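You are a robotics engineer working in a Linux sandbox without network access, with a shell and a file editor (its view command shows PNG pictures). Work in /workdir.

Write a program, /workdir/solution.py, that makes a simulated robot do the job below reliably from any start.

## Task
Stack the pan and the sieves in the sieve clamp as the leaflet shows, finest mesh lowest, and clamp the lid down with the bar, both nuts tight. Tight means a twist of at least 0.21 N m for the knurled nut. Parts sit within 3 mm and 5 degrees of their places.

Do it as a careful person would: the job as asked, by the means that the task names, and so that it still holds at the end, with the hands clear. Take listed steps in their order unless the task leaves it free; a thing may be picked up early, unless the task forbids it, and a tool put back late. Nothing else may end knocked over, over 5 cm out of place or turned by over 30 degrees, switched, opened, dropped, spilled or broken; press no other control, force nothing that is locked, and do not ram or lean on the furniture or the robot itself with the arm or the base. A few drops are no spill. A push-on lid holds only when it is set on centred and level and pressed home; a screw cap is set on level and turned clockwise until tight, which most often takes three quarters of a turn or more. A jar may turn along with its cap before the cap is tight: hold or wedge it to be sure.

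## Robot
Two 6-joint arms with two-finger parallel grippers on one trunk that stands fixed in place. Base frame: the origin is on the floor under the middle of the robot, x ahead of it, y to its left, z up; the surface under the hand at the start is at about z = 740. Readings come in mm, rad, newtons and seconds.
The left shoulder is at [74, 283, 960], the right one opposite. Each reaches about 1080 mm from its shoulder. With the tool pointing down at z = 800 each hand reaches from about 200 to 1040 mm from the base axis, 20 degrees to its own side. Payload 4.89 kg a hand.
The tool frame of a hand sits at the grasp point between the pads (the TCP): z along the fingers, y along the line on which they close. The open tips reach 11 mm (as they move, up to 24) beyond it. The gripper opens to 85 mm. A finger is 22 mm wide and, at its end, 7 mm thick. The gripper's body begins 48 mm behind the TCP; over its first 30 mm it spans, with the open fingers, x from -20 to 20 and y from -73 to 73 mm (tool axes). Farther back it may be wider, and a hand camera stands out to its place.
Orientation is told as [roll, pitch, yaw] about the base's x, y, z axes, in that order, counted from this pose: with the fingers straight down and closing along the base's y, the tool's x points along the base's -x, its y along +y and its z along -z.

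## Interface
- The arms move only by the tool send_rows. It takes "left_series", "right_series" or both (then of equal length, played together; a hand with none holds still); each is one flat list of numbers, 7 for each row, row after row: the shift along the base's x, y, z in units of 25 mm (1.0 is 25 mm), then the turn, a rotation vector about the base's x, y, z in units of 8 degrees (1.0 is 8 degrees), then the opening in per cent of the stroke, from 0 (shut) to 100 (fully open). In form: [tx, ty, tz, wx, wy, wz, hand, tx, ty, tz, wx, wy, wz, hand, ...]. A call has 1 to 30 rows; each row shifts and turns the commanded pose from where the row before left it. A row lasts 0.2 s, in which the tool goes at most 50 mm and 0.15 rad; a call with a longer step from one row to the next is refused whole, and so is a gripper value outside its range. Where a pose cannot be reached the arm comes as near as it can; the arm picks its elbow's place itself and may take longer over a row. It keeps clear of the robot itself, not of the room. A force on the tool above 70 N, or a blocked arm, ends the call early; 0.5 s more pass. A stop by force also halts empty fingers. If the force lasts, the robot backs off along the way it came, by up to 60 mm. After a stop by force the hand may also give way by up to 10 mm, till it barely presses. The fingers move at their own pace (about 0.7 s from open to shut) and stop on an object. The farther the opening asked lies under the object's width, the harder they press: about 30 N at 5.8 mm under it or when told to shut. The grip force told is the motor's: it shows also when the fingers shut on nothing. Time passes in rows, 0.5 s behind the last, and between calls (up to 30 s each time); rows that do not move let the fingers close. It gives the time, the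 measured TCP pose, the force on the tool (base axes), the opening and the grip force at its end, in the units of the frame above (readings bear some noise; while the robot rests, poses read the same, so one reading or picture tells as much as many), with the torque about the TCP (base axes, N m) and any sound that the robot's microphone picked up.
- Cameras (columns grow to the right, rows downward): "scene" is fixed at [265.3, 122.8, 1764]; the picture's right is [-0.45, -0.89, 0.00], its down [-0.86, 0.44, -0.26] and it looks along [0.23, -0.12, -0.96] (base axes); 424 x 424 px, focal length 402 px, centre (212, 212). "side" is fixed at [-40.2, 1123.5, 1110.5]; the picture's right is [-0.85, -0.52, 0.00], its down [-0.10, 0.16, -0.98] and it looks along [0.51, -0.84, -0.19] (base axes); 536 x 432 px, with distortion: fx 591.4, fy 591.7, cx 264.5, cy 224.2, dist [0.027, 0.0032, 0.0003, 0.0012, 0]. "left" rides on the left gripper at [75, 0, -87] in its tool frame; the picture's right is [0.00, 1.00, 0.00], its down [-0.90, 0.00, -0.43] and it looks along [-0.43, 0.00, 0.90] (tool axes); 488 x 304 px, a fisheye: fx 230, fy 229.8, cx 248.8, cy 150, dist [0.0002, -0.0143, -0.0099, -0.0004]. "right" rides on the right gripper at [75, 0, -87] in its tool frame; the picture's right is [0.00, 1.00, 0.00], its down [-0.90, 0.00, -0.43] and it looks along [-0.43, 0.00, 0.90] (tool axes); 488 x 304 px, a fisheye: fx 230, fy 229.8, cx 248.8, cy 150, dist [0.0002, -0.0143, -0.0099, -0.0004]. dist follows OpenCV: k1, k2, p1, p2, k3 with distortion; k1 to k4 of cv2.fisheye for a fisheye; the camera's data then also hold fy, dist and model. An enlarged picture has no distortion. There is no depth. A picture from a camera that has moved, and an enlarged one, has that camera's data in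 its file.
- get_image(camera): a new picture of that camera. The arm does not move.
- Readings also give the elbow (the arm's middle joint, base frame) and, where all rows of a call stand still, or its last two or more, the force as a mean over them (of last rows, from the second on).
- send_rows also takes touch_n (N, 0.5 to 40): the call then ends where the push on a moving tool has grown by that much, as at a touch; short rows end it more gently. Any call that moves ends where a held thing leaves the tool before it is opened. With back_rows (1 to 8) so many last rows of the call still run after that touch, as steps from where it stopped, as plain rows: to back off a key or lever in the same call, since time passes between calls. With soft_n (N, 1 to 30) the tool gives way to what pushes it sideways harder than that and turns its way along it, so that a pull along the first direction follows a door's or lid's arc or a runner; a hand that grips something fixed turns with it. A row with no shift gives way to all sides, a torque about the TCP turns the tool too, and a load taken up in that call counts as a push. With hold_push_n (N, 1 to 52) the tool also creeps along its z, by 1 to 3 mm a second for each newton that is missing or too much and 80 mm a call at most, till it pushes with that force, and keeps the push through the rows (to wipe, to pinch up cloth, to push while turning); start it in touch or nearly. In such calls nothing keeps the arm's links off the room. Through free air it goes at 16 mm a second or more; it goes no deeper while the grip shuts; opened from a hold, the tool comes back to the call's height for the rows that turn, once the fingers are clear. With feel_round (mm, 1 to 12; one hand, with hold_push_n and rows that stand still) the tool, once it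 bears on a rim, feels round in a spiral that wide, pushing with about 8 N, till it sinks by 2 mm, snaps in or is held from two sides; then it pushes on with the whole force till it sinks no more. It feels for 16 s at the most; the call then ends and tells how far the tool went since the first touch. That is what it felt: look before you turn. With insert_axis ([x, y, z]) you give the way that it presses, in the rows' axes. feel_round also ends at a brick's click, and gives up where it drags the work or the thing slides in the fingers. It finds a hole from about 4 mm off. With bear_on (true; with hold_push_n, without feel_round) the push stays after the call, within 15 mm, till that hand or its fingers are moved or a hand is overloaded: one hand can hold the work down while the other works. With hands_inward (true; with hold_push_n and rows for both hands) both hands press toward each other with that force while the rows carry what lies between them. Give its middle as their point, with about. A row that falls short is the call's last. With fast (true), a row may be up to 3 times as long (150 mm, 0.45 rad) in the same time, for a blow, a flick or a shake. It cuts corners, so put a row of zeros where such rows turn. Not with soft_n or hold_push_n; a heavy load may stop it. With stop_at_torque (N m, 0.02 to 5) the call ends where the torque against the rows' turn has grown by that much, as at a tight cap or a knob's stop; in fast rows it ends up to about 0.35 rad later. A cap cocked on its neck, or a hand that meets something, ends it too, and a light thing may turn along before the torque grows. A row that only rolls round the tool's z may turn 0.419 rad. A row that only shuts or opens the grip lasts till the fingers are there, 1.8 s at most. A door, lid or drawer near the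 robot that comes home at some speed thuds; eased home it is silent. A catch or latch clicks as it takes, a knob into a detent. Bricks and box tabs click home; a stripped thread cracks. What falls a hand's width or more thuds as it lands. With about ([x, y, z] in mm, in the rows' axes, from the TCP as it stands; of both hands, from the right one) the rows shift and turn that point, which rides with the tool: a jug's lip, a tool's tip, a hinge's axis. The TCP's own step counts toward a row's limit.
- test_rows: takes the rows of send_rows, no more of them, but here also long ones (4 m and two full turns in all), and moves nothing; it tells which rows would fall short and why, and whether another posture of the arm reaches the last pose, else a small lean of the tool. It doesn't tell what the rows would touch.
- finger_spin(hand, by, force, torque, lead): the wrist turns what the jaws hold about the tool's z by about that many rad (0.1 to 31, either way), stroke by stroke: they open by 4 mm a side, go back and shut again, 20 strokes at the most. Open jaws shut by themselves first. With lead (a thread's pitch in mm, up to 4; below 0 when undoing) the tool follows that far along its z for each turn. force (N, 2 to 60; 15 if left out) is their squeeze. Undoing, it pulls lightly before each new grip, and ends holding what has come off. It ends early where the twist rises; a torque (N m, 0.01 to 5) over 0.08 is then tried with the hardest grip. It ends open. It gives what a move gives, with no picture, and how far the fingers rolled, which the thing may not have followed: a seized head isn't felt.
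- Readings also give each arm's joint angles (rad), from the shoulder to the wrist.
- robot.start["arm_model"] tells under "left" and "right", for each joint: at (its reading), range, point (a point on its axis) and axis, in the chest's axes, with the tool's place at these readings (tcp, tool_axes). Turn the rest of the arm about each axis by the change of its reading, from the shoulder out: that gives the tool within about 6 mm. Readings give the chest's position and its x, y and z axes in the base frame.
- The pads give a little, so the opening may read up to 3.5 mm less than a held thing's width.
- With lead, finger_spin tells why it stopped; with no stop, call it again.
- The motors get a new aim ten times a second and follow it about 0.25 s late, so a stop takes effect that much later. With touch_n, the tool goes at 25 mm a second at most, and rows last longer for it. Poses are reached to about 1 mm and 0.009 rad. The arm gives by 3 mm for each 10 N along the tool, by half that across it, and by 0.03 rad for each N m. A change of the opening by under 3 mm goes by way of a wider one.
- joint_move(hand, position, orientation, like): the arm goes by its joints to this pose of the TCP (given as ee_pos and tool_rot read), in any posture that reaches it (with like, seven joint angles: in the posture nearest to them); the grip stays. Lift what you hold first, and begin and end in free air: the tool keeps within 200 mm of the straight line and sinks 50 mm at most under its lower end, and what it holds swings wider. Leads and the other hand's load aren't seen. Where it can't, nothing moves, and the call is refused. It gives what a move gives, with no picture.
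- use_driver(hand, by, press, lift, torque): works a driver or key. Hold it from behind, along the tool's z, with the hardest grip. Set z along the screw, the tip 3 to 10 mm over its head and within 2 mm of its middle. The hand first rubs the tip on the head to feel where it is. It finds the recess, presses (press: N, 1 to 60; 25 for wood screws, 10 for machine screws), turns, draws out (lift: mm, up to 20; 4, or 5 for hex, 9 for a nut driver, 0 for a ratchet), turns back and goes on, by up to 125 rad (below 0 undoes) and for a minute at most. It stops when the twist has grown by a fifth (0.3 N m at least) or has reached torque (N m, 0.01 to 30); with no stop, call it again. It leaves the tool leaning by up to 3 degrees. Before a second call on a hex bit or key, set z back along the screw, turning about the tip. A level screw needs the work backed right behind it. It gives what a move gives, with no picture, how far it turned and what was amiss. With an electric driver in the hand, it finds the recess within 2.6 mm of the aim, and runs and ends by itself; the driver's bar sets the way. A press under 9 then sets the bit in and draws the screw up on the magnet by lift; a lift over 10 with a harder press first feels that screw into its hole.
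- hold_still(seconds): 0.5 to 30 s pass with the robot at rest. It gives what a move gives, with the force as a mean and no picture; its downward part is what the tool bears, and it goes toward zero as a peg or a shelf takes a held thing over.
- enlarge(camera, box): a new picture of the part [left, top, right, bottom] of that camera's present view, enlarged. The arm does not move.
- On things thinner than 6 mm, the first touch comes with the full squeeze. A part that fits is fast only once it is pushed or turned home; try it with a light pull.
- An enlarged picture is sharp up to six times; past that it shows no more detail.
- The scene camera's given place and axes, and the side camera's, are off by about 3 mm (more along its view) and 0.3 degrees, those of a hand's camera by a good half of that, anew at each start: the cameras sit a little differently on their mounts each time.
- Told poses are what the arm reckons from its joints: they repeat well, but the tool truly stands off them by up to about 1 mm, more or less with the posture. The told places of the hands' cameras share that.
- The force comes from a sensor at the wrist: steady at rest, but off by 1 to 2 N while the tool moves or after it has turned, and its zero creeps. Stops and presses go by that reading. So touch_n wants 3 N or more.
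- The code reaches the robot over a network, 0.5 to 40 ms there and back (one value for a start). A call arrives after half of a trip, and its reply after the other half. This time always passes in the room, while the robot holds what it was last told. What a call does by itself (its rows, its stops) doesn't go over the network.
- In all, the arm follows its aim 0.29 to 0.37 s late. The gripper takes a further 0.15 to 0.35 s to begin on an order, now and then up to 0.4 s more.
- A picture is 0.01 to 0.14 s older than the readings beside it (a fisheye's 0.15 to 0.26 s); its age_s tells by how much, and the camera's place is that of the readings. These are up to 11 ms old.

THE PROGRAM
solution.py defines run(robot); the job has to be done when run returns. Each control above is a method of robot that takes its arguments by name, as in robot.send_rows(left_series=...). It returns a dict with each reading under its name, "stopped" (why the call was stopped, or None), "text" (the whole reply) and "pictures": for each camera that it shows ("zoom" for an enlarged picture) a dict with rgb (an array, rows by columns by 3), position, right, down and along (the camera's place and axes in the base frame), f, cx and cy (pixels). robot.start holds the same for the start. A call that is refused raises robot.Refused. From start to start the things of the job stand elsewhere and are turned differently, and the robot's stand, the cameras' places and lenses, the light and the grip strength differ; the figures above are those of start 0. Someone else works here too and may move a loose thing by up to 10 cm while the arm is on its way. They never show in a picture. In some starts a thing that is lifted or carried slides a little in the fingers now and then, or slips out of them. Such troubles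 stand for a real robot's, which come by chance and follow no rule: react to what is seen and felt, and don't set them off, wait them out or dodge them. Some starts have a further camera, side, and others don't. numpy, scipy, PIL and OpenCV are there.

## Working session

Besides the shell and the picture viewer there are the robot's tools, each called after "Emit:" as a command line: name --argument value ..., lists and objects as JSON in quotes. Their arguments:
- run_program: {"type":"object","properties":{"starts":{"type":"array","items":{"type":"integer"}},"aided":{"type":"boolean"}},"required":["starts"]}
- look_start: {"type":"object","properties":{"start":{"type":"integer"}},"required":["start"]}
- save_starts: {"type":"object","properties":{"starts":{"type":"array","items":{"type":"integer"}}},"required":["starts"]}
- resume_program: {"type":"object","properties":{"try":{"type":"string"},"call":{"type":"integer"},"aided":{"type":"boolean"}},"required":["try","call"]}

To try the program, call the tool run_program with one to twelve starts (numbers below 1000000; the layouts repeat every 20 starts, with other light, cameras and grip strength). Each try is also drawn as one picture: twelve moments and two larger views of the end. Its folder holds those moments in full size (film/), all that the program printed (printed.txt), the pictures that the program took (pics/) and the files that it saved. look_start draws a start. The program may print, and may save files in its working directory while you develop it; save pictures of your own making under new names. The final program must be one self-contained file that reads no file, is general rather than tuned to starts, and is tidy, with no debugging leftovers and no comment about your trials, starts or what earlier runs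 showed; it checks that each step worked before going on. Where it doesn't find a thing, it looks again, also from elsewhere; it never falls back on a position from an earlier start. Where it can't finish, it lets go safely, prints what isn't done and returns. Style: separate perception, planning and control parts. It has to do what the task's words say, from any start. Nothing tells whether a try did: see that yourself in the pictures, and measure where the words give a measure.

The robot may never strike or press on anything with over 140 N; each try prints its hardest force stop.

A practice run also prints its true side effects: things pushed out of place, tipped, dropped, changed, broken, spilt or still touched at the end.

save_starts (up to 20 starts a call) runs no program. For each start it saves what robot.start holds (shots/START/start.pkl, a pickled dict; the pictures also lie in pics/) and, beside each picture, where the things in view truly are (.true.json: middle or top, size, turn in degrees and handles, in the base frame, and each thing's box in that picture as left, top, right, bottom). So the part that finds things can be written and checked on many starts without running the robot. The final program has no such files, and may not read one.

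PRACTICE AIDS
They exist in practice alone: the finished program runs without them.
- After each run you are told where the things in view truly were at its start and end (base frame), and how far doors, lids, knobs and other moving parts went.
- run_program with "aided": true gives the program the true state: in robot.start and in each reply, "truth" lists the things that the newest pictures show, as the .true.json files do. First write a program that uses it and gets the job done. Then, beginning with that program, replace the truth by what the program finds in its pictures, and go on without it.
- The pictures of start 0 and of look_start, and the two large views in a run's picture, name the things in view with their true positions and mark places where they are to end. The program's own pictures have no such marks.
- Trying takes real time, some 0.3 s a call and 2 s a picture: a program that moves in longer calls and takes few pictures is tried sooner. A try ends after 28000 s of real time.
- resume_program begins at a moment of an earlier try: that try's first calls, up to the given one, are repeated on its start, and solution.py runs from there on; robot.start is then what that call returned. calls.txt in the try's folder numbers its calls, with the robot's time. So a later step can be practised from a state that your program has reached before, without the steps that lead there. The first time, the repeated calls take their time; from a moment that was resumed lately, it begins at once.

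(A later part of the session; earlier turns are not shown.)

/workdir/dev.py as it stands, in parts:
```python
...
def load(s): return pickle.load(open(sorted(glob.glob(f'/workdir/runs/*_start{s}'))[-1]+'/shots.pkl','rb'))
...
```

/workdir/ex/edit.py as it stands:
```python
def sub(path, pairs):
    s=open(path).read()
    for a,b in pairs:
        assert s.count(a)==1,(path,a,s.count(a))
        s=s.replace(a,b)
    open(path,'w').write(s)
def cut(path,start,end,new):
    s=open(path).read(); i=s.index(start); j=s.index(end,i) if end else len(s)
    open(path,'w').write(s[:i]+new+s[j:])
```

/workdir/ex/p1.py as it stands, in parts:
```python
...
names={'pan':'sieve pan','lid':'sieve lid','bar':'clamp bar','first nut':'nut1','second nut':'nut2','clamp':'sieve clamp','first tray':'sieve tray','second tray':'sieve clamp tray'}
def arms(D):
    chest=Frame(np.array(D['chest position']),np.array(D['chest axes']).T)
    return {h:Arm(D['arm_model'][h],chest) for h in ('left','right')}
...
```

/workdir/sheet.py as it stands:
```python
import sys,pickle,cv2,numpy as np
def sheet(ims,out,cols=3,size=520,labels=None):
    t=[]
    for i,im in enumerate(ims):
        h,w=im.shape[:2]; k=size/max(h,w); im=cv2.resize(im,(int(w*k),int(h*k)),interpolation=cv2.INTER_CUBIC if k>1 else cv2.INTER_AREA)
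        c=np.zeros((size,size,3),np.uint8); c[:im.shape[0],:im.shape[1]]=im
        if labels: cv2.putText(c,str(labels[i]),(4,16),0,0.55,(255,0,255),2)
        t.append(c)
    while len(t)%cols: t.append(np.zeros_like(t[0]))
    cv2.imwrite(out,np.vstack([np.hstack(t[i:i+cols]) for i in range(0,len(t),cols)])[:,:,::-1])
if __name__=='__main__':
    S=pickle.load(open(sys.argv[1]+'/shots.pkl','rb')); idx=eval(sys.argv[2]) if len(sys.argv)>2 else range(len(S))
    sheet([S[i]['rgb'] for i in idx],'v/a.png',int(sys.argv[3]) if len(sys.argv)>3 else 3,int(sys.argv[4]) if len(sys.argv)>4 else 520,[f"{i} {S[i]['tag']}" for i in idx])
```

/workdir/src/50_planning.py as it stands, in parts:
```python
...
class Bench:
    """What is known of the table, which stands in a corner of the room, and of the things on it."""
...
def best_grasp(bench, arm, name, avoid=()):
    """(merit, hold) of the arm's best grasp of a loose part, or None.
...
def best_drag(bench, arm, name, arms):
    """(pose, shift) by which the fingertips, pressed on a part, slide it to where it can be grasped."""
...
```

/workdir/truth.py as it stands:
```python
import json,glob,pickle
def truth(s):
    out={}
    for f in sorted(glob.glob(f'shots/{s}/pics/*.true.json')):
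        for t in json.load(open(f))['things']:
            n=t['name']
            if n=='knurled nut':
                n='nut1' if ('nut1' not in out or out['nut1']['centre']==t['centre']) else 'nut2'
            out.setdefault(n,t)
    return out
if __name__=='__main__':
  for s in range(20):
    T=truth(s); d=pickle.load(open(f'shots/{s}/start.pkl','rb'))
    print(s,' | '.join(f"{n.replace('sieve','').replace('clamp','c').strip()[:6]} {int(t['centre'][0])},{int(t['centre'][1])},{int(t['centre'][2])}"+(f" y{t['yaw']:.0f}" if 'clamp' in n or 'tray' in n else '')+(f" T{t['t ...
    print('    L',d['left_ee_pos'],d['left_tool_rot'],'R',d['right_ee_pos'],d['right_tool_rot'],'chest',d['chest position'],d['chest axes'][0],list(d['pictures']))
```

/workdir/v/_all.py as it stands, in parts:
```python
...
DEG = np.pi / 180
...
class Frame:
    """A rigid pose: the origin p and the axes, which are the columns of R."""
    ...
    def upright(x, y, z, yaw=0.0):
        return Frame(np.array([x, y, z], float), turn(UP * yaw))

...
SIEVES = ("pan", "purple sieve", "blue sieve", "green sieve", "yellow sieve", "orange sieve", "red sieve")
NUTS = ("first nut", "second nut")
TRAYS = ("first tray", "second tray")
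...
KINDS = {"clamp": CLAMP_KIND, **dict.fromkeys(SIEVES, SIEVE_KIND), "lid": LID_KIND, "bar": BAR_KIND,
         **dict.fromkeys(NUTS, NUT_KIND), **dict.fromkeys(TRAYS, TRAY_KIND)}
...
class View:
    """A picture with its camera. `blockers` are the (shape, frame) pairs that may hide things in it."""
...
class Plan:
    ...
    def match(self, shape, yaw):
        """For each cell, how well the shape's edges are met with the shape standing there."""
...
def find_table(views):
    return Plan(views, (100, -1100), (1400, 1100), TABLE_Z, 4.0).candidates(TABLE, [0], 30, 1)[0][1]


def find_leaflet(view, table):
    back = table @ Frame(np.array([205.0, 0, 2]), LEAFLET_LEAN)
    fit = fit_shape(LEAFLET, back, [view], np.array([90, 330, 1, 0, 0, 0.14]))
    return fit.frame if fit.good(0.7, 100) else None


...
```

```bash
cd /workdir && cat > ex/d1.py <<'EOF'
exec(open('dev.py').read())
exec(open('ex/p1.py').read().split("if __name__")[0].split('\n',1)[1])
D=pickle.load(open('shots/6/start.pkl','rb')); A=arms(D)
for s in (102,101):
    S=load(s); T=truth(s-100); t0=time.time()
    tb=find_table([View(S[i]) for i in (4,1,3)]); B=Bench(tb); B.leaflet=find_leaflet(View(S[4]),tb)
    for n in ('clamp','bar',*NUTS,*TRAYS):
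        t=T[names.get(n,n)]; z=t['foot_top_z'][0] if not t['tilt'] else t['centre'][2]-t['size'][2]/2
        B.frames[n]=Frame.upright(*t['centre'][:2],z+KINDS[n].height,t['yaw']*DEG+(n in TRAYS)*np.pi/2)
    B.stacked=[*SIEVES,'lid']
    print(s,[best_grasp(B,a,'bar') for a in A.values()])
    for a in A.values():
        t0=time.time(); r=best_drag(B,a,'bar',list(A.values())); print(r and (r[0].p,r[0].yaw/DEG,r[1]),time.time()-t0)
EOF
python3 ex/d1.py; python3 -c "
from truth import truth
print(truth(2)['sieve clamp tray'])"
```

```text
102 [None, None]
None 0.9555881023406982
(array([ 732.  , -237.  ,  775.77]), np.float64(2.0), array([-5.74, 13.86,  0.  ])) 0.32029199600219727
101 [None, (np.float64(2.8598352646415375), Frame(p=array([  0. ,   0. , -15.2]), R=array([[1., 0., 0.],
       [0., 1., 0.],
       [0., 0., 1.]])))]
None 2.0054397583007812
(array([ 838.  , -521.  ,  782.77]), np.float64(9.999999999999996), array([ 0., 15.,  0.])) 0.42310118675231934
{'name': 'sieve clamp tray', 'centre': [745.0, -380.0, 746.0], 'size': [245.0, 330.0, 13.0], 'yaw': -90.0, 'tilt': 0, 'foot_top_z': [740.0, 753.0], 'box': [16, 131, 91, 233]}
```

Emit:
run_program --starts '[121,122,123,124]'

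```text
start 121: the program ran to its end; ended at 587 s after 319 calls; force stops 0; side effects: none; picture: runs/016_start121/film.png
truly, at the start (base frame, mm): sieve clamp middle [536.0, -152.0, 843.0], turned -31.0 degrees; sieve pan middle [741.0, -110.0, 754.0], turned -18.0 degrees; purple sieve middle [862.0, -61.0, 754.0], turned 168.0 degrees; blue sieve middle [545.0, 264.0, 756.0], turned 66.0 degrees; green sieve middle [749.0, -328.0, 758.0], turned -117.0 degrees; yellow sieve middle [669.0, 135.0, 758.0], turned 179.0 degrees; orange sieve middle [819.0, 147.0, 758.0], turned 32.0 degrees; red sieve middle [517.0, 103.0, 754.0], turned -159.0 degrees; sieve lid middle [624.0, -4.0, 757.0], turned -177.0 degrees; clamp bar middle [838.0, -521.0, 753.0], turned 10.0 degrees; knurled nut middle [841.0, -365.0, 752.0], turned 177.0 degrees; knurled nut middle [921.0, -453.0, 751.0], turned 58.0 degrees; sieve clamp tray middle [745.0, -380.0, 746.0], turned -90.0 degrees; sieve tray middle [745.0, 170.0, 745.0], turned -90.0 degrees
truly, at the end (base frame, mm): sieve clamp middle [536.0, -152.0, 843.0], turned -30.0 degrees; sieve pan middle [536.0, -152.0, 772.0], turned -31.0 degrees; purple sieve middle [537.0, -152.0, 794.0], turned 149.0 degrees; blue sieve middle [537.0, -152.0, 816.0], turned 149.0 degrees; green sieve middle [536.0, -153.0, 838.0], turned -31.0 degrees; yellow sieve middle [536.0, -153.0, 860.0], turned 150.0 degrees; orange sieve middle [536.0, -152.0, 882.0], turned -32.0 degrees; red sieve middle [536.0, -152.0, 904.0], turned 149.0 degrees; sieve lid middle [535.0, -152.0, 929.0], turned 152.0 degrees; clamp bar middle [410.0, -303.0, 746.0], turned -3.0 degrees; knurled nut middle [841.0, -365.0, 752.0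], turned 177.0 degrees; knurled nut middle [921.0, -453.0, 751.0], turned 58.0 degrees
] d[0.5 3.  0. ] tilt 0.0 yaw 149.4 sup 0.95/86 0.2s
bar: the clamp is not where it was looked for
back_off real 682
    go 1 r [ 520.8 -183.9 1012.3] yaw -30 tilt 0.3 F[4.7, 2.1, -2.4] w 30.1 t 525.6   err [ 0.  -0.1 -0.2]
install bar real 684
survey real 684
    go 3 r [ 250.1 -286.3  900.1] yaw 90 tilt 0.2 F[-6.7, -3.0, 0.9] w 30.1 t 531.7   err [ 0.1 -0.3  0.1]
  fit#87 find_leaflet<survey LEAFLET p[927.3 -86.3 742.4] d[ 6.3 17.7  0.4] tilt 60.0 yaw -0.1 sup 0.96/308 0.4s
  known {'clamp': [536.0, -156.0], 'first ': [746.0, 160.0], 'second': [748.0, -389.0]} missing []
insert right real 707
    go 3 r [ 520.7 -183.7  986.9] yaw -30 tilt 0.0 F[4.2, 2.4, -3.0] w 30.1 t 547.0   err [ 0.9  0.3 -0.6]
  fit#88 refit<check_clamp CLAMP+ p[ 536.1 -152.9  758. ] d[0.4 3.1 0. ] tilt 0.0 yaw 149.3 sup 0.98/85 0.2s
bar: the clamp is not where it was looked for
back_off real 723
    go 1 r [ 520.6 -183.7 1011.3] yaw -30 tilt 0.0 F[4.1, 2.9, -2.8] w 30.1 t 549.3   err [-0.1  0.  -0.6]
install bar real 725
survey real 725
    go 3 r [ 250.4 -286.6  901.6] yaw 90 tilt 0.2 F[-6.8, -3.1, 0.5] w 30.1 t 555.4   err [ 0.4 -0.6  1.6]
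  fit#89 find_leaflet<survey LEAFLET p[927.3 -86.3 742.4] d[ 6.3 17.7  0.4] tilt 60.0 yaw -0.1 sup 0.96/308 0.4s
  known {'clamp': [536.0, -156.0], 'first ': [749.0, -389.0], 'second': [746.0, 160.0]} missing []
insert right real 746
    go 3 r [ 519.2 -184.   987.9] yaw -30 tilt 0.3 F[3.8, 1.7, -2.9] w 30.1 t 571.1   err [-0.6 -0.   0.4]
  fit#90 refit<check_clamp CLAMP+ p[ 536.1 -153.   758. ] d[0.4 3.  0. ] tilt 0.0 yaw 149.3 sup 0.99/85 0.2s
bar: the clamp is not where it was looked for
gave up on the bar
set_aside right real 764
    go 3 r [ 411.3 -303.7  812.6] yaw -3 tilt 0.2 F[1.5, 1.1, -1.8] w 30.1 t 575.1   err [-0.3  0.5  0.1]
    feel r [ 411.1 -303.6  766.1] yaw -3 tilt 0.3 F[1.0, 1.1, 0.7] w 30.1 t 578.5 stopped in row 15 (right hand): the force on the tool changed by as mu 
    open 40 r [ 411.  -303.6  766.1] yaw -3 tilt 0.3 F[0.7, 0.3, 0.4] w 39.7 t 579.8  
    go 1 r [ 411.8 -303.9  810.9] yaw -3 tilt 0.3 F[-0.3, -0.3, -0.9] w 39.7 t 581.8   err [ 0.9 -0.1 -0.2]
    go 3 r [ 250.4 -285.8  901. ] yaw 90 tilt 0.2 F[-8.3, -4.7, 2.0] w 39.7 t 586.7   err [0.4 0.2 1. ]
Not done: the bar is not in the clamp; the first nut is not in the clamp; the second nut is not in the clamp; the first nut is not tight; the second nut is not tight
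END real 779 cpu 122
.
.
.
.
.
.
.
.
.
.
.
.
.
.
.
.
.
.
.
.
.
.
.
.
.
.
.
.
.
.
.
.
.
.
.
.
.
.
.
.

start 122: the program ran to its end; ended at 537 s after 250 calls; force stops 0; side effects: none; picture: runs/016_start122/film.png
truly, at the start (base frame, mm): sieve clamp middle [775.0, -102.0, 843.0], turned 109.0 degrees; sieve pan middle [518.0, -319.0, 754.0], turned 71.0 degrees; purple sieve middle [760.0, 229.0, 758.0], turned -176.0 degrees; blue sieve middle [637.0, 226.0, 758.0], turned -90.0 degrees; green sieve middle [853.0, -324.0, 758.0], turned -90.0 degrees; yellow sieve middle [555.0, -70.0, 754.0], turned -54.0 degrees; orange sieve middle [1030.0, 231.0, 754.0], turned -84.0 degrees; red sieve middle [741.0, 124.0, 758.0], turned 4.0 degrees; sieve lid middle [447.0, 65.0, 757.0], turned 76.0 degrees; clamp bar middle [732.0, -237.0, 746.0], turned 2.0 degrees; knurled nut middle [679.0, -336.0, 752.0], turned 40.0 degrees; knurled nut middle [870.0, -407.0, 752.0], turned 74.0 degrees; sieve tray middle [745.0, 170.0, 745.0], turned -90.0 degrees; sieve clamp tray middle [745.0, -380.0, 746.0], turned -90.0 degrees
truly, at the end (base frame, mm): sieve clamp middle [775.0, -102.0, 843.0], turned 109.0 degrees; sieve pan middle [776.0, -102.0, 772.0], turned 109.0 degrees; purple sieve middle [776.0, -102.0, 794.0], turned 108.0 degrees; blue sieve middle [776.0, -102.0, 816.0], turned -71.0 degrees; green sieve middle [775.0, -102.0, 838.0], turned -71.0 degrees; yellow sieve middle [776.0, -101.0, 860.0], turned -70.0 degrees; orange sieve middle [776.0, -101.0, 882.0], turned -72.0 degrees; red sieve middle [776.0, -102.0, 904.0], turned -71.0 degrees; sieve lid middle [776.0, -101.0, 929.0], turned 50.0 degrees; clamp bar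 middle [709.0, -222.0, 746.0], turned 2.0 degrees; knurled nut middle [679.0, -336.0, 752.0], turned 40.0 degrees; knurled nut middle [870.0, -407.0, 752.0], turned 74.0 degrees
 the left arm has no free way
back_off real 567
    open 85.0 l [ 653.6 -180.8  850.2] yaw -36 tilt 0.3 F[-1.0, 0.0, -0.7] w 85.2 t 506.1  
    go 1 l [ 653.8 -180.9  874.6] yaw -36 tilt 0.3 F[-0.7, -0.5, -0.8] w 85.2 t 508.3   err [ 0.2 -0.1 -0.6]
install bar real 569
pick bar real 569
    go 3 l [ 652.6 -181.7  849.6] yaw -36 tilt 0.2 F[-0.7, -0.4, -0.9] w 85.2 t 510.9   err [-0.5 -0.5  0.4]
  fit#80 refit<inspect BAR p[ 709.6 -222.6  749.3] d[0.1 0.  0.1] tilt 0.7 yaw 2.3 sup 0.94/222 0.2s
drag bar real 572
bar: the left arm has no free way
back_off real 572
    open 85.0 l [ 652.6 -181.7  849.6] yaw -36 tilt 0.2 F[-0.8, 0.0, -1.0] w 85.2 t 512.4  
    go 1 l [ 652.5 -181.8  874.1] yaw -36 tilt 0.2 F[-0.7, -0.4, -1.3] w 85.2 t 514.5   err [-0.1 -0.1 -0.5]
install bar real 575
pick bar real 575
    go 3 l [ 653.  -180.6  849.4] yaw -36 tilt 0.3 F[-0.7, 0.1, -0.6] w 85.2 t 517.2   err [-0.2  0.6  0.1]
  fit#81 refit<inspect BAR p[ 709.5 -222.8  749.2] d[-0.1 -0.2 -0.1] tilt 0.7 yaw 2.3 sup 0.95/221 0.2s
drag bar real 577
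bar: the left arm has no free way
back_off real 577
    open 85.0 l [ 653.1 -180.5  849.4] yaw -36 tilt 0.3 F[-0.6, 0.0, -0.7] w 85.2 t 518.7  
    go 1 l [ 653.2 -180.4  874.4] yaw -36 tilt 0.3 F[-0.6, -0.3, -1.5] w 85.2 t 520.8   err [0.1 0.1 0. ]
install bar real 579
pick bar real 579
    go 3 l [ 653.4 -181.8  849. ] yaw -36 tilt 0.2 F[-0.4, -0.4, -0.8] w 85.2 t 523.5   err [ 0.3 -0.4 -0.2]
  fit#82 refit<inspect BAR p[ 709.6 -222.7  749.3] d[0.1 0.1 0.1] tilt 0.7 yaw 2.3 sup 0.95/222 0.5s
drag bar real 582
bar: the left arm has no free way
back_off real 582
    open 85.0 l [ 653.4 -181.8  849. ] yaw -36 tilt 0.2 F[-0.5, -0.8, -0.8] w 85.2 t 525.0  
    go 1 l [ 653.4 -181.7  874.3] yaw -36 tilt 0.2 F[-0.9, -0.4, -1.0] w 85.2 t 527.1   err [0.  0.1 0.3]
install bar real 585
pick bar real 585
    go 3 l [ 653.3 -181.5  849.1] yaw -36 tilt 0.3 F[-0.3, -0.2, -0.7] w 85.2 t 529.8   err [ 0.1 -0.2 -0.2]
  fit#83 refit<inspect BAR p[ 709.5 -222.4  749.4] d[-0.1  0.3  0. ] tilt 0.6 yaw 2.3 sup 0.94/221 0.2s
drag bar real 587
bar: the left arm has no free way
gave up on the bar
    go 3 l [248.4 500.5 899.1] yaw -90 tilt 0.2 F[0.3, 0.3, -0.5] w 20.4 t 537.4   err [-1.6  0.5 -0.9]
Not done: the bar is not in the clamp; the first nut is not in the clamp; the second nut is not in the clamp; the first nut is not tight; the second nut is not tight
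END real 592 cpu 46
.
.
.
.
.
.
.
.
.
.
.
.
.
.
.
.
.
.
.
.
.
.
.
.
.
.
.
.
.
.
.
.
.
.
.
.
.
.
.
.

start 123: the program ran to its end; ended at 520 s after 284 calls; force stops 0; side effects: none; picture: runs/016_start123/film.png
truly, at the start (base frame, mm): sieve clamp middle [704.0, 49.0, 843.0], turned -164.0 degrees; sieve pan middle [697.0, -255.0, 758.0], turned 73.0 degrees; purple sieve middle [438.0, 180.0, 754.0], turned -126.0 degrees; blue sieve middle [587.0, 326.0, 758.0], turned -90.0 degrees; green sieve middle [447.0, -217.0, 754.0], turned -69.0 degrees; yellow sieve middle [655.0, 217.0, 758.0], turned 144.0 degrees; orange sieve middle [803.0, 326.0, 758.0], turned -90.0 degrees; red sieve middle [514.0, 24.0, 754.0], turned 21.0 degrees; sieve lid middle [695.0, 326.0, 761.0], turned -90.0 degrees; clamp bar middle [561.0, -380.0, 755.0], turned -1.0 degrees; knurled nut middle [544.0, -146.0, 750.0], turned -147.0 degrees; knurled nut middle [653.0, -120.0, 748.0], turned 27.0 degrees; sieve clamp tray middle [695.0, -280.0, 746.0], turned -90.0 degrees; sieve tray middle [695.0, 270.0, 745.0], turned -90.0 degrees
truly, at the end (base frame, mm): sieve clamp middle [704.0, 49.0, 843.0], turned -164.0 degrees; sieve pan middle [704.0, 48.0, 772.0], turned 14.0 degrees; purple sieve middle [704.0, 48.0, 794.0], turned -164.0 degrees; blue sieve middle [704.0, 49.0, 816.0], turned -165.0 degrees; green sieve middle [704.0, 49.0, 838.0], turned 15.0 degrees; yellow sieve middle [704.0, 49.0, 860.0], turned -163.0 degrees; orange sieve middle [703.0, 48.0, 882.0], turned -166.0 degrees; red sieve middle [703.0, 48.0, 904.0], turned 14.0 degrees; sieve lid middle [703.0, 48.0, 929.0], turned -120.0 degrees; clamp bar middle [482.0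, 5.0, 746.0], turned 32.0 degrees; knurled nut middle [544.0, -146.0, 750.0], turned -147.0 degrees; knurled nut middle [653.0, -120.0, 748.0], turned 27.0 degrees
703.5  48.5 758. ] d[ 1.2 -1.2  0. ] tilt 0.0 yaw 15.8 sup 0.93/109 0.4s
bar: the clamp is not where it was looked for
back_off real 642
    go 1 r [ 708.9   18.7 1012.7] yaw 16 tilt 0.3 F[0.1, -0.1, -3.1] w 30.0 t 460.8   err [ 0.   0.1 -0.1]
install bar real 644
survey real 644
    go 3 r [ 250.2 -286.1  899.6] yaw 90 tilt 0.3 F[2.3, -1.1, -5.5] w 30.0 t 465.9   err [ 0.2 -0.1 -0.4]
  fit#81 find_leaflet<survey LEAFLET p[875.7   2.4 741.9] d[ 2.7  6.4 -0.1] tilt 60.0 yaw -0.4 sup 0.92/338 0.4s
  known {'clamp': [702.0, 50.0], 'first ': [694.0, 266.0], 'second': [697.0, -283.0]} missing []
insert right real 667
    go 3 r [708.9  18.6 987.4] yaw 16 tilt 0.4 F[0.1, -0.6, -3.0] w 30.0 t 480.9   err [-0.7  0.1 -0.1]
  fit#82 refit<check_clamp CLAMP+ p[703.3  48.8 758. ] d[ 1.  -0.9  0. ] tilt 0.0 yaw 15.8 sup 0.93/111 0.2s
bar: the clamp is not where it was looked for
back_off real 683
    go 1 r [ 709.7   18.4 1011.9] yaw 16 tilt 0.4 F[0.2, 0.4, -2.9] w 30.0 t 483.2   err [ 0.8 -0.2 -0.5]
install bar real 686
survey real 686
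    go 3 r [ 250.3 -285.5  900.4] yaw 90 tilt 0.2 F[1.8, -0.4, -5.2] w 30.0 t 488.4   err [0.3 0.5 0.4]
  fit#83 find_leaflet<survey LEAFLET p[875.7   2.3 741.9] d[ 2.7  6.3 -0.1] tilt 60.0 yaw -0.4 sup 0.92/338 0.4s
  known {'clamp': [702.0, 50.0], 'first ': [697.0, -283.0], 'second': [694.0, 265.0]} missing []
insert right real 708
    go 3 r [709.1  17.7 988. ] yaw 16 tilt 0.3 F[0.0, -0.5, -2.7] w 30.0 t 503.3   err [-0.4 -0.7  0.5]
  fit#84 refit<check_clamp CLAMP+ p[703.9  48.9 758. ] d[ 1.7 -0.7  0. ] tilt 0.0 yaw 15.7 sup 0.96/116 0.2s
bar: the clamp is not where it was looked for
gave up on the bar
set_aside right real 724
    go 3 r [482.1   5.5 812.4] yaw 32 tilt 0.2 F[0.0, 0.1, -3.3] w 30.0 t 508.2   err [ 0.2  0.2 -0.1]
    feel r [482.    6.  769.4] yaw 32 tilt 0.2 F[0.1, -0.2, -0.1] w 30.0 t 511.4 stopped in row 14 (right hand): the force on the tool changed by as mu 
    open 40 r [482.    6.  769.4] yaw 32 tilt 0.3 F[0.2, -0.7, -0.5] w 39.6 t 513.4  
    go 1 r [481.7   5.8 814.3] yaw 32 tilt 0.3 F[0.5, -0.3, -0.6] w 39.6 t 515.6   err [-0.3 -0.4 -0.1]
    go 3 r [ 249.7 -286.4  900.3] yaw 90 tilt 0.3 F[2.0, -0.8, -2.4] w 39.6 t 520.0   err [-0.3 -0.4  0.3]
Not done: the bar is not in the clamp; the first nut is not in the clamp; the second nut is not in the clamp; the first nut is not tight; the second nut is not tight
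END real 739 cpu 102
.
.
.
.
.
.
.
.
.
.
.
.
.
.
.
.
.
.
.
.
.
.
.
.
.
.
.
.
.
.
.
.
.
.
.
.
.
.
.
.

start 124: the program ran to its end; ended at 557 s after 303 calls; force stops 0; side effects: none; picture: runs/016_start124/film.png
truly, at the start (base frame, mm): sieve clamp middle [598.0, 105.0, 843.0], turned 170.0 degrees; sieve pan middle [604.0, -198.0, 758.0], turned -152.0 degrees; purple sieve middle [760.0, 86.0, 754.0], turned -1.0 degrees; blue sieve middle [530.0, 300.0, 758.0], turned 15.0 degrees; green sieve middle [738.0, -149.0, 758.0], turned -85.0 degrees; yellow sieve middle [645.0, 264.0, 758.0], turned -90.0 degrees; orange sieve middle [753.0, 376.0, 758.0], turned -90.0 degrees; red sieve middle [408.0, 66.0, 754.0], turned -83.0 degrees; sieve lid middle [645.0, 376.0, 761.0], turned -90.0 degrees; clamp bar middle [817.0, -275.0, 755.0], turned -42.0 degrees; knurled nut middle [561.0, -286.0, 752.0], turned -74.0 degrees; knurled nut middle [635.0, -30.0, 748.0], turned 142.0 degrees; sieve tray middle [645.0, 320.0, 745.0], turned -90.0 degrees; sieve clamp tray middle [635.0, -214.0, 746.0], turned -85.0 degrees
truly, at the end (base frame, mm): sieve clamp middle [598.0, 105.0, 843.0], turned 170.0 degrees; sieve pan middle [598.0, 105.0, 772.0], turned 171.0 degrees; purple sieve middle [598.0, 105.0, 794.0], turned -9.0 degrees; blue sieve middle [598.0, 105.0, 816.0], turned 170.0 degrees; green sieve middle [597.0, 105.0, 838.0], turned -8.0 degrees; yellow sieve middle [598.0, 105.0, 860.0], turned 169.0 degrees; orange sieve middle [598.0, 105.0, 882.0], turned 169.0 degrees; red sieve middle [598.0, 105.0, 904.0], turned -8.0 degrees; sieve lid middle [598.0, 104.0, 929.0], turned -99.0 degrees; clamp bar middle [389.0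, 114.0, 746.0], turned 46.0 degrees; knurled nut middle [561.0, -286.0, 752.0], turned -74.0 degrees; knurled nut middle [635.0, -30.0, 748.0], turned 142.0 degrees; sieve clamp tray middle [635.0, -214.0, 746.0], turned -85.0 degrees
758. ] d[-3.1  0.2  0. ] tilt 0.0 yaw 170.3 sup 0.83/75 0.2s
bar: the clamp is not where it was looked for
back_off real 685
    go 1 r [ 595.7   72.1 1013.5] yaw -11 tilt 0.8 F[0.1, -0.7, -1.5] w 30.0 t 497.1   err [ 0.1 -0.1  0. ]
install bar real 688
survey real 688
    go 3 r [ 250.4 -286.7  899.8] yaw 90 tilt 0.3 F[-1.5, -1.7, -2.7] w 30.0 t 502.2   err [ 0.4 -0.7 -0.2]
  fit#84 find_leaflet<survey LEAFLET p[829.7  43.1 741.9] d[20.7 -0.9 -0.1] tilt 60.0 yaw -0.4 sup 0.86/338 0.4s
  known {'clamp': [603.0, 102.0], 'first ': [639.0, -216.0], 'second': [654.0, 313.0]} missing []
insert right real 710
    go 3 r [596.2  70.8 988.3] yaw -11 tilt 1.0 F[-0.4, -0.6, -1.4] w 30.0 t 517.4   err [-0.5  0.3  0.1]
  fit#85 refit<check_clamp CLAMP+ p[597.8 102.9 758. ] d[-4.9  0.9  0. ] tilt 0.0 yaw 170.3 sup 0.88/76 0.2s
bar: the clamp is not where it was looked for
back_off real 727
    go 1 r [ 596.2   71.  1012.9] yaw -11 tilt 1.0 F[-0.2, -0.2, -1.0] w 30.0 t 519.7   err [ 0.   0.2 -0.4]
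install bar real 730
survey real 730
    go 3 r [ 250.7 -286.1  899.7] yaw 90 tilt 0.1 F[-1.3, -1.6, -2.6] w 30.0 t 524.7   err [ 0.7 -0.1 -0.3]
  fit#86 find_leaflet<survey LEAFLET p[829.7  43.2 741.9] d[20.7 -0.8 -0.1] tilt 60.0 yaw -0.4 sup 0.86/338 0.4s
  known {'clamp': [603.0, 102.0], 'first ': [639.0, -216.0], 'second': [654.0, 313.0]} missing []
insert right real 751
    go 3 r [597.1  70.8 987.9] yaw -10 tilt 1.2 F[-0.1, -0.6, -1.6] w 30.0 t 540.0   err [ 0.7  0.2 -0.3]
  fit#87 refit<check_clamp CLAMP+ p[598. 103. 758.] d[-4.5  0.9  0. ] tilt 0.0 yaw 170.2 sup 0.91/79 0.2s
bar: the clamp is not where it was looked for
gave up on the bar
set_aside right real 769
    go 3 r [388.9 113.2 813.4] yaw 46 tilt 1.2 F[-1.4, -1.5, -1.6] w 30.0 t 545.3   err [-0.  -0.6  0.2]
    feel r [389.1 114.1 766.8] yaw 46 tilt 0.4 F[0.3, 0.2, -0.2] w 30.0 t 548.8 stopped in row 15 (right hand): the force on the tool changed by as mu 
    open 40 r [389.1 114.1 766.9] yaw 46 tilt 0.4 F[0.1, 0.1, -0.1] w 39.7 t 550.3  
    go 1 r [389.1 114.4 811.9] yaw 46 tilt 0.4 F[0.4, 0.6, -0.9] w 39.7 t 552.3   err [-0.3  0.1  0. ]
    go 3 r [ 250.3 -285.8  899.3] yaw 90 tilt 0.1 F[-0.3, -0.4, -0.2] w 39.7 t 556.8   err [ 0.3  0.2 -0.7]
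Not done: the bar is not in the clamp; the first nut is not in the clamp; the second nut is not in the clamp; the first nut is not tight; the second nut is not tight
END real 786 cpu 120
.
.
.
.
.
.
.
.
.
.
.
.
.
.
.
.
.
.
.
.
.
.
.
.
.
.
.
.
.
.
.
.
.
.
.
.
.
.
.
.
```

```bash
cd /workdir && cat > ex/sum.py <<'EOF'
import sys,glob,re,collections
for d in sorted(glob.glob(f'/workdir/runs/{sys.argv[1]}*')):
    T=open(d+'/printed.txt').read().split('\n'); print('=====',d.split('/')[-1])
    low=collections.defaultdict(list); out=[]
    for l in T:
        m=re.match(r'\s+fit#(\d+) (\S+) (\S+) .* sup ([\d.]+)/(\d+)',l)
        if m: low[m[2].replace('<g','').replace('refit<','')+':'+m[3]].append((float(m[4]),int(m[1]))); continue
        if re.match(r'(install|pick|insert|tighten|back_off|-----)|\s+(go|open|feel|hold|known|offset|press \{\})|^\.?$',l): continue
        out.append(l[:150].strip() if not l.startswith('    spin') else ' '.join(l.split()[:5]))
    o=[]
    for l in out:
        l=re.sub(r' real \d+$','',l)
        o.append(l)
    print(' | '.join(o)[:int(sys.argv[2]) if len(sys.argv)>2 else 1500])
    print('  low:',' '.join(f"{k} {min(v)[0]}#{min(v)[1]}" for k,v in low.items() if min(v)[0]<0.85))
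EOF
python3 ex/sum.py 016 900; grep -h "offset" runs/016*/printed.txt | tr -d '\n' | sed 's/offset//g; s/  */ /g'
```

```text
===== 016_start121
survey | yellow sieve: the yellow sieve is not where it was looked for | survey | bar: the clamp is not where it was looked for | survey | bar: the clamp is not where it was looked for | survey | bar: the clamp is not where it was looked for | survey | bar: the bar left the fingers | survey | bar: the bar left the fingers | survey | search_table bar | bar: the clamp is not where it was looked for | survey | bar: the clamp is not where it was looked for | survey | bar: the clamp is not where it was looked for | gave up on the bar | set_aside right | Not done: the bar is not in the clamp; the first nut is not in the clamp; the second nut is not in the clamp; the first nut is not tight; the second n | END real 779 cpu 122
  low: hover:SIEVE 0.33#36 check_clamp:CLAMP+ 0.74#57 inspect:LID 0.82#62 measure_hold:LID 0.82#64
===== 016_start122
survey | set_aside left | set_aside left | bar: the fingers met something on the way to the bar | drag bar | drag bar | drag bar | bar: the left arm has no free way | drag bar | bar: the left arm has no free way | drag bar | bar: the left arm has no free way | drag bar | bar: the left arm has no free way | drag bar | bar: the left arm has no free way | drag bar | bar: the left arm has no free way | drag bar | bar: the left arm has no free way | gave up on the bar | Not done: the bar is not in the clamp; the first nut is not in the clamp; the second nut is not in the clamp; the first nut is not tight; the second n | END real 592 cpu 46
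  low: check_clamp:CLAMP+ 0.81#68 sight_seat:CLAMP 0.83#9
===== 016_start123
survey | bar: the clamp is not where it was looked for | survey | bar: the clamp is not where it was looked for | survey | bar: the clamp is not where it was looked for | survey | bar: the clamp is not where it was looked for | survey | bar: the clamp is not where it was looked for | survey | bar: the clamp is not where it was looked for | survey | bar: the clamp is not where it was looked for | survey | bar: the clamp is not where it was looked for | gave up on the bar | set_aside right | Not done: the bar is not in the clamp; the first nut is not in the clamp; the second nut is not in the clamp; the first nut is not tight; the second n | END real 739 cpu 102
  low: check_clamp:CLAMP+ 0.84#14 sight_seat:CLAMP 0.75#9 sight_seat:SIEVE 0.79#17
===== 016_start124
survey | red sieve: the red sieve is not where it was looked for | survey | bar: the clamp is not where it was looked for | survey | bar: the clamp is not where it was looked for | survey | bar: the clamp is not where it was looked for | survey | bar: the clamp is not where it was looked for | survey | bar: the clamp is not where it was looked for | survey | bar: the clamp is not where it was looked for | survey | bar: the clamp is not where it was looked for | survey | bar: the clamp is not where it was looked for | gave up on the bar | set_aside right | Not done: the bar is not in the clamp; the first nut is not in the clamp; the second nut is not in the clamp; the first nut is not tight; the second n | END real 786 cpu 120
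  low: hover:SIEVE 0.02#52 check_clamp:CLAMP+ 0.76#57
 [-0.2 0. 0. ] [0. 0. 0.] [0.4 0. 0. ] [0. 0. 0.] [-0.4 -0.4 0. ] [0. 0. 0.] [ 0. -0. 0.] [0. 0. 0.] [0.3 0.1 0. ] [ 0. -0. 0.] [ 0. -0.3 0. ] [0. 0. 0.] [-0.4 -0.1 0. ] [0. 0. 0.] [-0. 0.1 0. ] [0. 0. 0.] [-0. -0.2 0. ] [ 0.2 -0.5 0. ] [-0. -0. 0.] [0. 0. 0.] [0.2 0.1 0. ] [-0. 0.1 0. ] [-0.5 -0.5 0. ] [-0.3 -0.2 0. ] [-0.3 0.2 0. ] [0.1 0.1 0. ] [0.3 0.3 0. ] [0. 0. 0.] [-0. 0. 0.] [0. 0. 0.] [0.3 2. 0. ] [0. 0. 0.]
```

```bash
cd /workdir; sed -i "s/print('.\\\\n'\*40)/print('-'*2400)/" ex/hooks.py; f=runs/016_start121/printed.txt; n=$(grep -n "left the fingers" $f | head -1 | cut -d: -f1); sed -n "$((n-9)),$((n+45))p" $f | cut -c1-170; echo; f=runs/016_start122/printed.txt; n=$(grep -n "^pick bar" $f | head -1 | cut -d: -f1); sed -n "$((n)),$((n+36))p" $f | cut -c1-170
```

```text
bar: the clamp is not where it was looked for
back_off real 554
    go 1 r [ 523.3 -184.7 1013.7] yaw -31 tilt 9.8 F[3.1, 2.5, -3.3] w 30.1 t 421.9   err [ 0.  -0.1 -0.4]
install bar real 556
survey real 556
    go 3 r [ 249.4 -286.7  899.2] yaw 90 tilt 0.2 F[-7.7, -3.6, 0.2] w 30.1 t 427.6   err [-0.6 -0.7 -0.8]
  fit#78 find_leaflet<survey LEAFLET p[927.3 -86.3 742.4] d[ 6.3 17.7  0.4] tilt 60.0 yaw -0.1 sup 0.96/308 0.4s
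  known {'clamp': [536.0, -156.0], 'first ': [748.0, -389.0], 'second': [746.0, 160.0]} missing []
insert right real 576
bar: the bar left the fingers
back_off real 585
    open 40 r [ 356.9 -253.4  949.3] yaw 23 tilt 5.2 F[-1.7, -0.6, -0.9] w 40.0 t 441.3  
    go 1 r [ 356.9 -253.2  974.6] yaw 23 tilt 5.2 F[-1.5, -0.1, 0.4] w 40.0 t 443.4   err [0.  0.2 0.3]
install bar real 587
survey real 587
    go 3 r [ 250.6 -286.   899.8] yaw 90 tilt 0.3 F[-8.0, -3.3, 1.8] w 40.0 t 447.7   err [ 0.6  0.  -0.2]
  fit#79 find_leaflet<survey LEAFLET p[927.3 -86.2 742.4] d[ 6.3 17.8  0.4] tilt 60.0 yaw -0.2 sup 0.97/308 0.4s
  known {'clamp': [536.0, -156.0], 'bar': [353.0, -242.0], 'first ': [749.0, -389.0], 'second': [746.0, 160.0]} missing []
pick bar real 606
    go 3 r [ 283.1 -251.7  853.3] yaw 9 tilt 0.4 F[-0.8, -0.4, -0.2] w 85.1 t 464.8   err [-0.6  0.2 -0.7]
  fit#80 refit<inspect BAR p[ 355.6 -239.2  751.1] d[ 2.5  2.6 -2.9] tilt 0.6 yaw 14.5 sup 0.98/232 0.2s
    go 3 r [ 355.8 -239.6  811. ] yaw 14 tilt 0.1 F[-1.2, 0.8, -0.7] w 40.3 t 468.6   err [ 0.2 -0.4 -0.3]
  fit#81 refit<hover BAR p[ 354.9 -239.3  751.7] d[-0.7 -0.1  0.7] tilt 4.7 yaw 14.4 sup 0.95/232 0.2s
    go 1 r [ 353.6 -235.   802.6] yaw 15 tilt 4.5 F[-0.8, 0.4, -0.1] w 40.3 t 470.5   err [-0.1  0.4  0.8]
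    feel r [ 353.7 -238.4  766.4] yaw 15 tilt 4.5 F[-0.4, -0.9, -0.6] w 40.3 t 473.1  
    open 0 r [ 353.6 -238.4  766.5] yaw 15 tilt 4.4 F[0.3, -0.2, -1.1] w 30.4 t 474.6  
bar: the bar left the fingers
back_off real 625
    open 40 r [ 353.9 -238.3  810.9] yaw 15 tilt 4.5 F[-0.4, -0.3, -0.4] w 40.0 t 478.1  
    go 1 r [ 354.1 -238.3  835.8] yaw 15 tilt 4.5 F[-0.8, -0.6, -1.0] w 40.0 t 480.2   err [ 0.2  0.  -0.1]
install bar real 627
survey real 627
    go 3 r [ 249.6 -285.6  899.5] yaw 90 tilt 0.2 F[-7.0, -3.6, 1.1] w 40.0 t 484.7   err [-0.4  0.4 -0.5]
  fit#82 find_leaflet<survey LEAFLET p[927.3 -86.4 742.4] d[ 6.3 17.6  0.4] tilt 60.0 yaw -0.1 sup 0.95/308 0.4s
  known {'clamp': [536.0, -156.0], 'first ': [746.0, 160.0], 'second': [749.0, -389.0]} missing ['bar']
search_table bar real 647
    go 3 r [ 455.9 -504.2 1029.8] yaw -0 tilt 0.3 F[1.4, -0.5, -1.7] w 40.0 t 501.1   err [-0.1 -0.2 -0.2]
  known {'clamp': [536.0, -156.0], 'first ': [746.0, 160.0], 'second': [749.0, -389.0], 'bar': [356.0, -243.0]} missing []
pick bar real 658
    go 3 r [ 286.6 -253.4  854.6] yaw 8 tilt 0.2 F[0.6, -0.3, -0.4] w 85.1 t 507.4   err [ 0.3 -0.5  0.6]
  fit#83 refit<inspect BAR p[ 355.9 -241.7  751.3] d[ 0.3  1.5 -2.7] tilt 1.0 yaw 13.4 sup 0.99/232 0.5s
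    go 3 r [ 356.5 -241.6  810.9] yaw 13 tilt 0.7 F[0.1, -0.2, 0.0] w 40.3 t 511.2   err [ 0.4  1.1 -0.5]
  fit#84 refit<hover BAR p[ 355.6 -241.9  750.9] d[-0.3 -0.2 -0.3] tilt 1.0 yaw 13.3 sup 0.95/182 0.4s
    go 1 r [ 355.  -243.5  801.5] yaw 13 tilt 1.2 F[0.4, -0.6, 0.0] w 40.3 t 513.1   err [-0.4 -0.7  0.4]
    feel r [ 356.4 -242.6  766.5] yaw 13 tilt 1.2 F[-0.6, 0.0, -0.9] w 40.3 t 515.8  
    open 0 r [ 356.4 -242.6  766.5] yaw 13 tilt 1.2 F[-1.7, 0.0, 3.6] w 30.1 t 517.0  
    go 1 r [ 355.9 -242.6  811.3] yaw 13 tilt 1.2 F[-0.9, -0.1, -1.6] w 30.1 t 519.3   err [-0.5  0.  -0.2]
  fit#85 measure_hold<g BAR p[ -0.6   0.2 -15.5] d[-0.6  0.2 -0.3] tilt 0.3 yaw -0.1 sup 0.93/162 0.1s
  hold [ -0.6   0.2 -15.5] tilt 0.0 yaw -0.1
insert right real 675
    go 3 r [ 520.8 -183.8  987.5] yaw -30 tilt 0.3 F[4.3, 2.2, -2.7] w 30.1 t 523.4   err [1.  0.2 0. ]
  fit#86 refit<check_clamp CLAMP+ p[ 536.2 -152.9  758. ] d[0.5 3.  0. ] tilt 0.0 yaw 149.4 sup 0.95/86 0.2s
bar: the clamp is not where it was looked for
back_off real 682
    go 1 r [ 520.8 -183.9 1012.3] yaw -30 tilt 0.3 F[4.7, 2.1, -2.4] w 30.1 t 525.6   err [ 0.  -0.1 -0.2]

pick bar real 491
    go 3 r [ 665.9 -243.1  854.2] yaw 4 tilt 0.2 F[0.0, 0.3, 0.2] w 84.8 t 404.1   err [-0.1 -0.1  0.2]
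  fit#73 refit<inspect BAR p[ 733.6 -237.6  751.6] d[-2.3  0.5 -2.4] tilt 2.9 yaw 1.8 sup 0.98/232 0.2s
    go 3 r [ 733.8 -234.6  811.5] yaw 2 tilt 2.9 F[-0.5, -0.2, 0.1] w 40.0 t 407.9   err [ 0.3 -0.1 -0.2]
  fit#74 refit<hover BAR p[ 732.6 -237.7  751.4] d[-1.  -0.1 -0.2] tilt 1.3 yaw 1.8 sup 0.95/232 0.2s
    go 1 r [ 732.4 -238.1  801.6] yaw 2 tilt 1.1 F[0.0, 0.3, 0.2] w 40.0 t 409.9   err [-0.2  0.7 -0. ]
    feel r [ 732.6 -238.3  773.5] yaw 2 tilt 1.0 F[-0.1, 0.4, 1.2] w 40.0 t 412.4 stopped in row 10 (right hand): the force on the tool changed by as mu 
bar: the fingers met something on the way to the bar
back_off real 501
    open 50.0 r [ 732.6 -238.3  773.5] yaw 2 tilt 1.0 F[-0.2, 0.1, 0.2] w 50.0 t 413.7  
    go 1 r [ 732.5 -238.4  798.1] yaw 2 tilt 1.0 F[-0.1, 0.2, -0.3] w 50.0 t 415.8   err [-0.1 -0.1 -0.4]
install bar real 504
pick bar real 504
    go 3 r [ 250.  -286.2  900.2] yaw 90 tilt 0.2 F[1.4, -0.7, -1.6] w 50.0 t 421.1   err [ 0.  -0.2  0.2]
    go 3 l [ 662.3 -243.   852.3] yaw 4 tilt 0.2 F[-1.6, -1.1, -1.5] w 85.2 t 427.9   err [-0.5 -0.5  0.9]
  fit#75 refit<inspect BAR p[ 731.8 -236.9  751.3] d[-0.9  0.8 -0.1] tilt 3.3 yaw 1.9 sup 0.96/232 0.2s
drag bar real 513
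    go 3 l [250.9 500.1 901. ] yaw -90 tilt 0.2 F[0.0, 0.4, -0.6] w 85.2 t 436.1   err [0.9 0.1 1. ]
    go 3 r [ 732.5 -235.5  819.7] yaw 2 tilt 0.2 F[-0.4, -0.2, -0.1] w 20.0 t 441.6   err [ 0.6  0.1 -0.3]
    feel r [ 732.9 -235.5  775.6] yaw 2 tilt 0.1 F[0.3, 0.2, 0.9] w 20.0 t 444.9 stopped in row 14 (right hand): the force on the tool changed by as mu 
    press {} r [ 723.2 -225.8  775.5] yaw 2 tilt 0.2 F[2.3, -1.6, 6.4] w 20.4 t 446.6   
    go 1 r [ 722.4 -224.8  817.5] yaw 2 tilt 0.2 F[0.0, 0.3, -0.4] w 20.0 t 448.8   err [-0.7  0.9 -3. ]
    go 3 r [ 250.9 -285.8  899.2] yaw 90 tilt 0.6 F[2.1, -0.2, -2.1] w 20.0 t 453.8   err [ 0.9  0.2 -0.8]
    go 3 l [ 664.2 -183.8  850.4] yaw -36 tilt 0.3 F[-1.2, -0.4, -0.4] w 85.2 t 460.4   err [-0.3  1.3 -0.9]
  fit#76 refit<inspect BAR p[ 722.4 -228.1  749.2] d[ 1.3 -1.8 -2.1] tilt 0.6 yaw 2.4 sup 0.94/232 0.2s
drag bar real 534
    go 3 l [250.4 500.  901.2] yaw -90 tilt 0.3 F[0.6, 0.4, -0.4] w 85.2 t 468.7   err [0.4 0.  1.2]
    go 3 r [ 722.4 -229.2  818.4] yaw 3 tilt 0.3 F[0.1, 0.4, -0.3] w 20.0 t 473.7   err [-0.  -1.1  0.4]
    feel r [ 722.6 -228.9  775.8] yaw 3 tilt 0.3 F[-0.2, -0.5, 1.4] w 20.0 t 476.9 stopped in row 14 (right hand): the force on the tool changed by as mu 
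    press {} r [ 710.1 -223.5  775.8] yaw 3 tilt 0.5 F[2.2, -0.9, 5.4] w 20.0 t 478.6   
    go 1 r [ 708.2 -223.5  817.7] yaw 3 tilt 0.3 F[-0.1, -0.1, 0.2] w 20.0 t 481.0   err [-1.5 -0.1 -3.1]
    go 3 r [ 250.  -286.3  900.1] yaw 90 tilt 0.1 F[1.5, -0.2, -1.6] w 20.0 t 485.9   err [ 0.  -0.3  0.1]
    go 3 l [ 652.5 -179.8  848.7] yaw -36 tilt 0.1 F[-0.8, -0.2, -0.8] w 85.2 t 492.2   err [ 0.4  1.1 -0.5]
  fit#77 refit<inspect BAR p[ 709.8 -222.4  749.1] d[ 1.2 -0.1 -0.1] tilt 0.6 yaw 2.5 sup 0.96/220 0.2s
drag bar real 557
bar: the left arm has no free way
back_off real 557
```

```bash
cd /workdir && for s in 121 124; do grep -E "^  hold|^install|offset" runs/016_start$s/printed.txt | sed 's/ real.*//; s/  */ /g' | tr -d '\n' | sed 's/install/\n/g' | cut -c1-230; echo; done; f=runs/016_start121/printed.txt; n=$(grep -n "^pick bar" $f | head -1 | cut -d: -f1); sed -n "$((n)),$((n+22))p" $f | cut -c1-170
```

```text
 pan hold [ 0.5 0.1 -0.5] tilt 0.0 yaw -50.0 hold [ 0.4 0.1 -4.3] tilt 0.0 yaw -56.0 offset [-0.2 0. 0. ]
 purple sieve hold [0. 0.1 0.1] tilt 0.0 yaw -50.0 hold [-0. 0.1 0.2] tilt 0.0 yaw -50.0 offset [0. 0. 0.]
 blue sieve hold [ 0.6 -0. 1.4] tilt 0.0 yaw 51.0 hold [ 0.6 -0. 1.4] tilt 0.0 yaw 51.0 offset [0.4 0. 0. ]
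 green sieve hold [-0.4 0.1 0.1] tilt 0.0 yaw 130.0 hold [-0.6 0. 0.4] tilt 0.0 yaw 130.0 offset [0. 0. 0.]
 yellow sieve
 yellow sieve hold [-0.3 0.1 0.4] tilt 0.0 yaw -40.0 hold [-0.4 -0. 0.5] tilt 0.0 yaw -40.0 offset [-0.4 -0.4 0. ]
 orange sieve hold [-0.2 -0.1 0.1] tilt 0.0 yaw 40.0 hold [-0.3 -0. 0.4] tilt 0.0 yaw 40.0 offset [0. 0. 0.]
 red sieve hold [ 0.3 -0.1 -0.4] tilt 0.0 yaw 40.0 hold [ 0.2 -0. -0.2] tilt 0.0 yaw 40.0 offset [ 0. -0. 0.]
 lid hold [ 0.5 0.1 -29.8] tilt 0.0 yaw 30.0 hold [ 0.4 -0. -29.6] tilt 0.0 yaw 30.0 offset [0. 0. 0.]
 bar hold [ -1.2 0.1 -16.8] tilt 9.8 yaw -0.1
 bar
 bar
 bar
 bar
 bar hold [ -0.6 0.2 -15.5] tilt 0.0 yaw -0.1
 bar
 bar


 pan hold [ 0.4 0.1 -0.6] tilt 0.0 yaw -51.0 hold [ 0.4 0. -0.7] tilt 0.0 yaw -51.0 offset [-0.3 0.2 0. ]
 purple sieve hold [0.2 0. 0. ] tilt 0.0 yaw -50.0 hold [ 0.2 0. -0.1] tilt 0.0 yaw -50.0 offset [0.1 0.1 0. ]
 blue sieve hold [-0.2 -0. 0.5] tilt 0.0 yaw 51.0 hold [-0.1 0. 0.4] tilt 0.0 yaw 51.0 offset [0.3 0.3 0. ]
 green sieve hold [-0.5 0. -0.2] tilt 0.0 yaw -50.0 hold [-0.7 -0. 0. ] tilt 0.0 yaw -50.0 offset [0. 0. 0.]
 yellow sieve hold [-0.5 -0. 0.1] tilt 0.0 yaw -140.0 hold [-0.5 -0. 0.2] tilt 0.0 yaw -140.0 offset [-0. 0. 0.]
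 orange sieve hold [-0.3 -0.1 -0.1] tilt 0.0 yaw 40.0 hold [-0.4 -0.1 -0. ] tilt 0.0 yaw 40.0 offset [0. 0. 0.]
 red sieve
 red sieve hold [-0. -0.2 -0.2] tilt 0.0 yaw -131.0 hold [-0.3 -0. -0. ] tilt 0.0 yaw -130.0 offset [0.3 2. 0. ]
 lid hold [ 0.1 0.1 -28.8] tilt 0.0 yaw -10.0 hold [ 0.1 -0. -28.4] tilt 0.0 yaw -10.0 offset [0. 0. 0.]
 bar hold [ 0.5 0.1 -16.2] tilt 0.9 yaw 179.9
 bar
 bar
 bar
 bar
 bar
 bar
 bar

pick bar real 446
    go 3 l [250.2 500.7 900.1] yaw -90 tilt 0.1 F[-0.1, -1.1, -0.6] w 35.5 t 350.5   err [0.2 0.7 0.1]
    go 3 r [ 771.7 -505.7  853.4] yaw -18 tilt 0.1 F[3.6, 0.6, -1.5] w 85.1 t 355.8   err [-0.6  0.  -0.6]
  fit#70 refit<inspect BAR p[ 838.7 -523.7  756.1] d[-0.3  3.2  2.1] tilt 13.2 yaw 10.0 sup 0.94/232 0.2s
    go 3 r [ 849.4 -535.9  815.8] yaw 11 tilt 14.8 F[-0.1, 0.2, -0.4] w 40.3 t 360.1   err [-0.1 -0.4  0.4]
  fit#71 refit<hover BAR p[ 837.5 -522.8  758.2] d[-1.2  0.9  2.1] tilt 13.3 yaw 9.8 sup 0.95/172 0.2s
    go 1 r [ 848.3 -532.7  807. ] yaw 11 tilt 15.3 F[0.3, -0.2, 0.4] w 40.3 t 362.0   err [ 0.4 -0.  -0.5]
    feel r [ 842.2 -525.6  774.1] yaw 11 tilt 15.3 F[-0.5, 0.5, -1.2] w 40.3 t 364.6  
    open 0 r [ 842.2 -525.7  774.1] yaw 11 tilt 15.2 F[-0.6, -0.5, 1.7] w 30.1 t 365.9  
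    go 1 r [ 842.2 -525.6  818.9] yaw 11 tilt 15.3 F[-0.9, 0.1, -2.3] w 30.1 t 368.1   err [ 0.   0.1 -0.2]
  fit#72 measure_hold<g BAR p[ -1.2   0.1 -16.8] d[ 0.   0.1 -0.4] tilt 9.8 yaw -0.1 sup 0.93/136 0.1s
  hold [ -1.2   0.1 -16.8] tilt 9.8 yaw -0.1
insert right real 469
    go 3 r [ 523.1 -181.2  988.5] yaw -30 tilt 9.9 F[2.4, 1.7, -3.6] w 30.1 t 373.6   err [-0.5  0.2  0.2]
  fit#73 refit<check_clamp CLAMP+ p[ 536.2 -153.1  758. ] d[-0.2 -1.4  0. ] tilt 0.0 yaw 149.4 sup 0.91/58 0.2s
bar: the clamp is not where it was looked for
back_off real 478
    go 1 r [ 523.  -181.  1012.4] yaw -30 tilt 9.9 F[3.7, 2.1, -3.3] w 30.1 t 375.9   err [-0.1  0.2 -1.1]
install bar real 481
survey real 481
    go 3 r [ 249.6 -286.4  900.8] yaw 90 tilt 0.3 F[-8.0, -2.9, 0.6] w 30.1 t 381.5   err [-0.4 -0.4  0.8]
  fit#74 find_leaflet<survey LEAFLET p[927.3 -86.3 742.4] d[ 6.3 17.7  0.4] tilt 60.0 yaw -0.1 sup 0.97/308 0.4s
  known {'clamp': [536.0, -156.0], 'first ': [746.0, 160.0], 'second': [748.0, -389.0]} missing []
```

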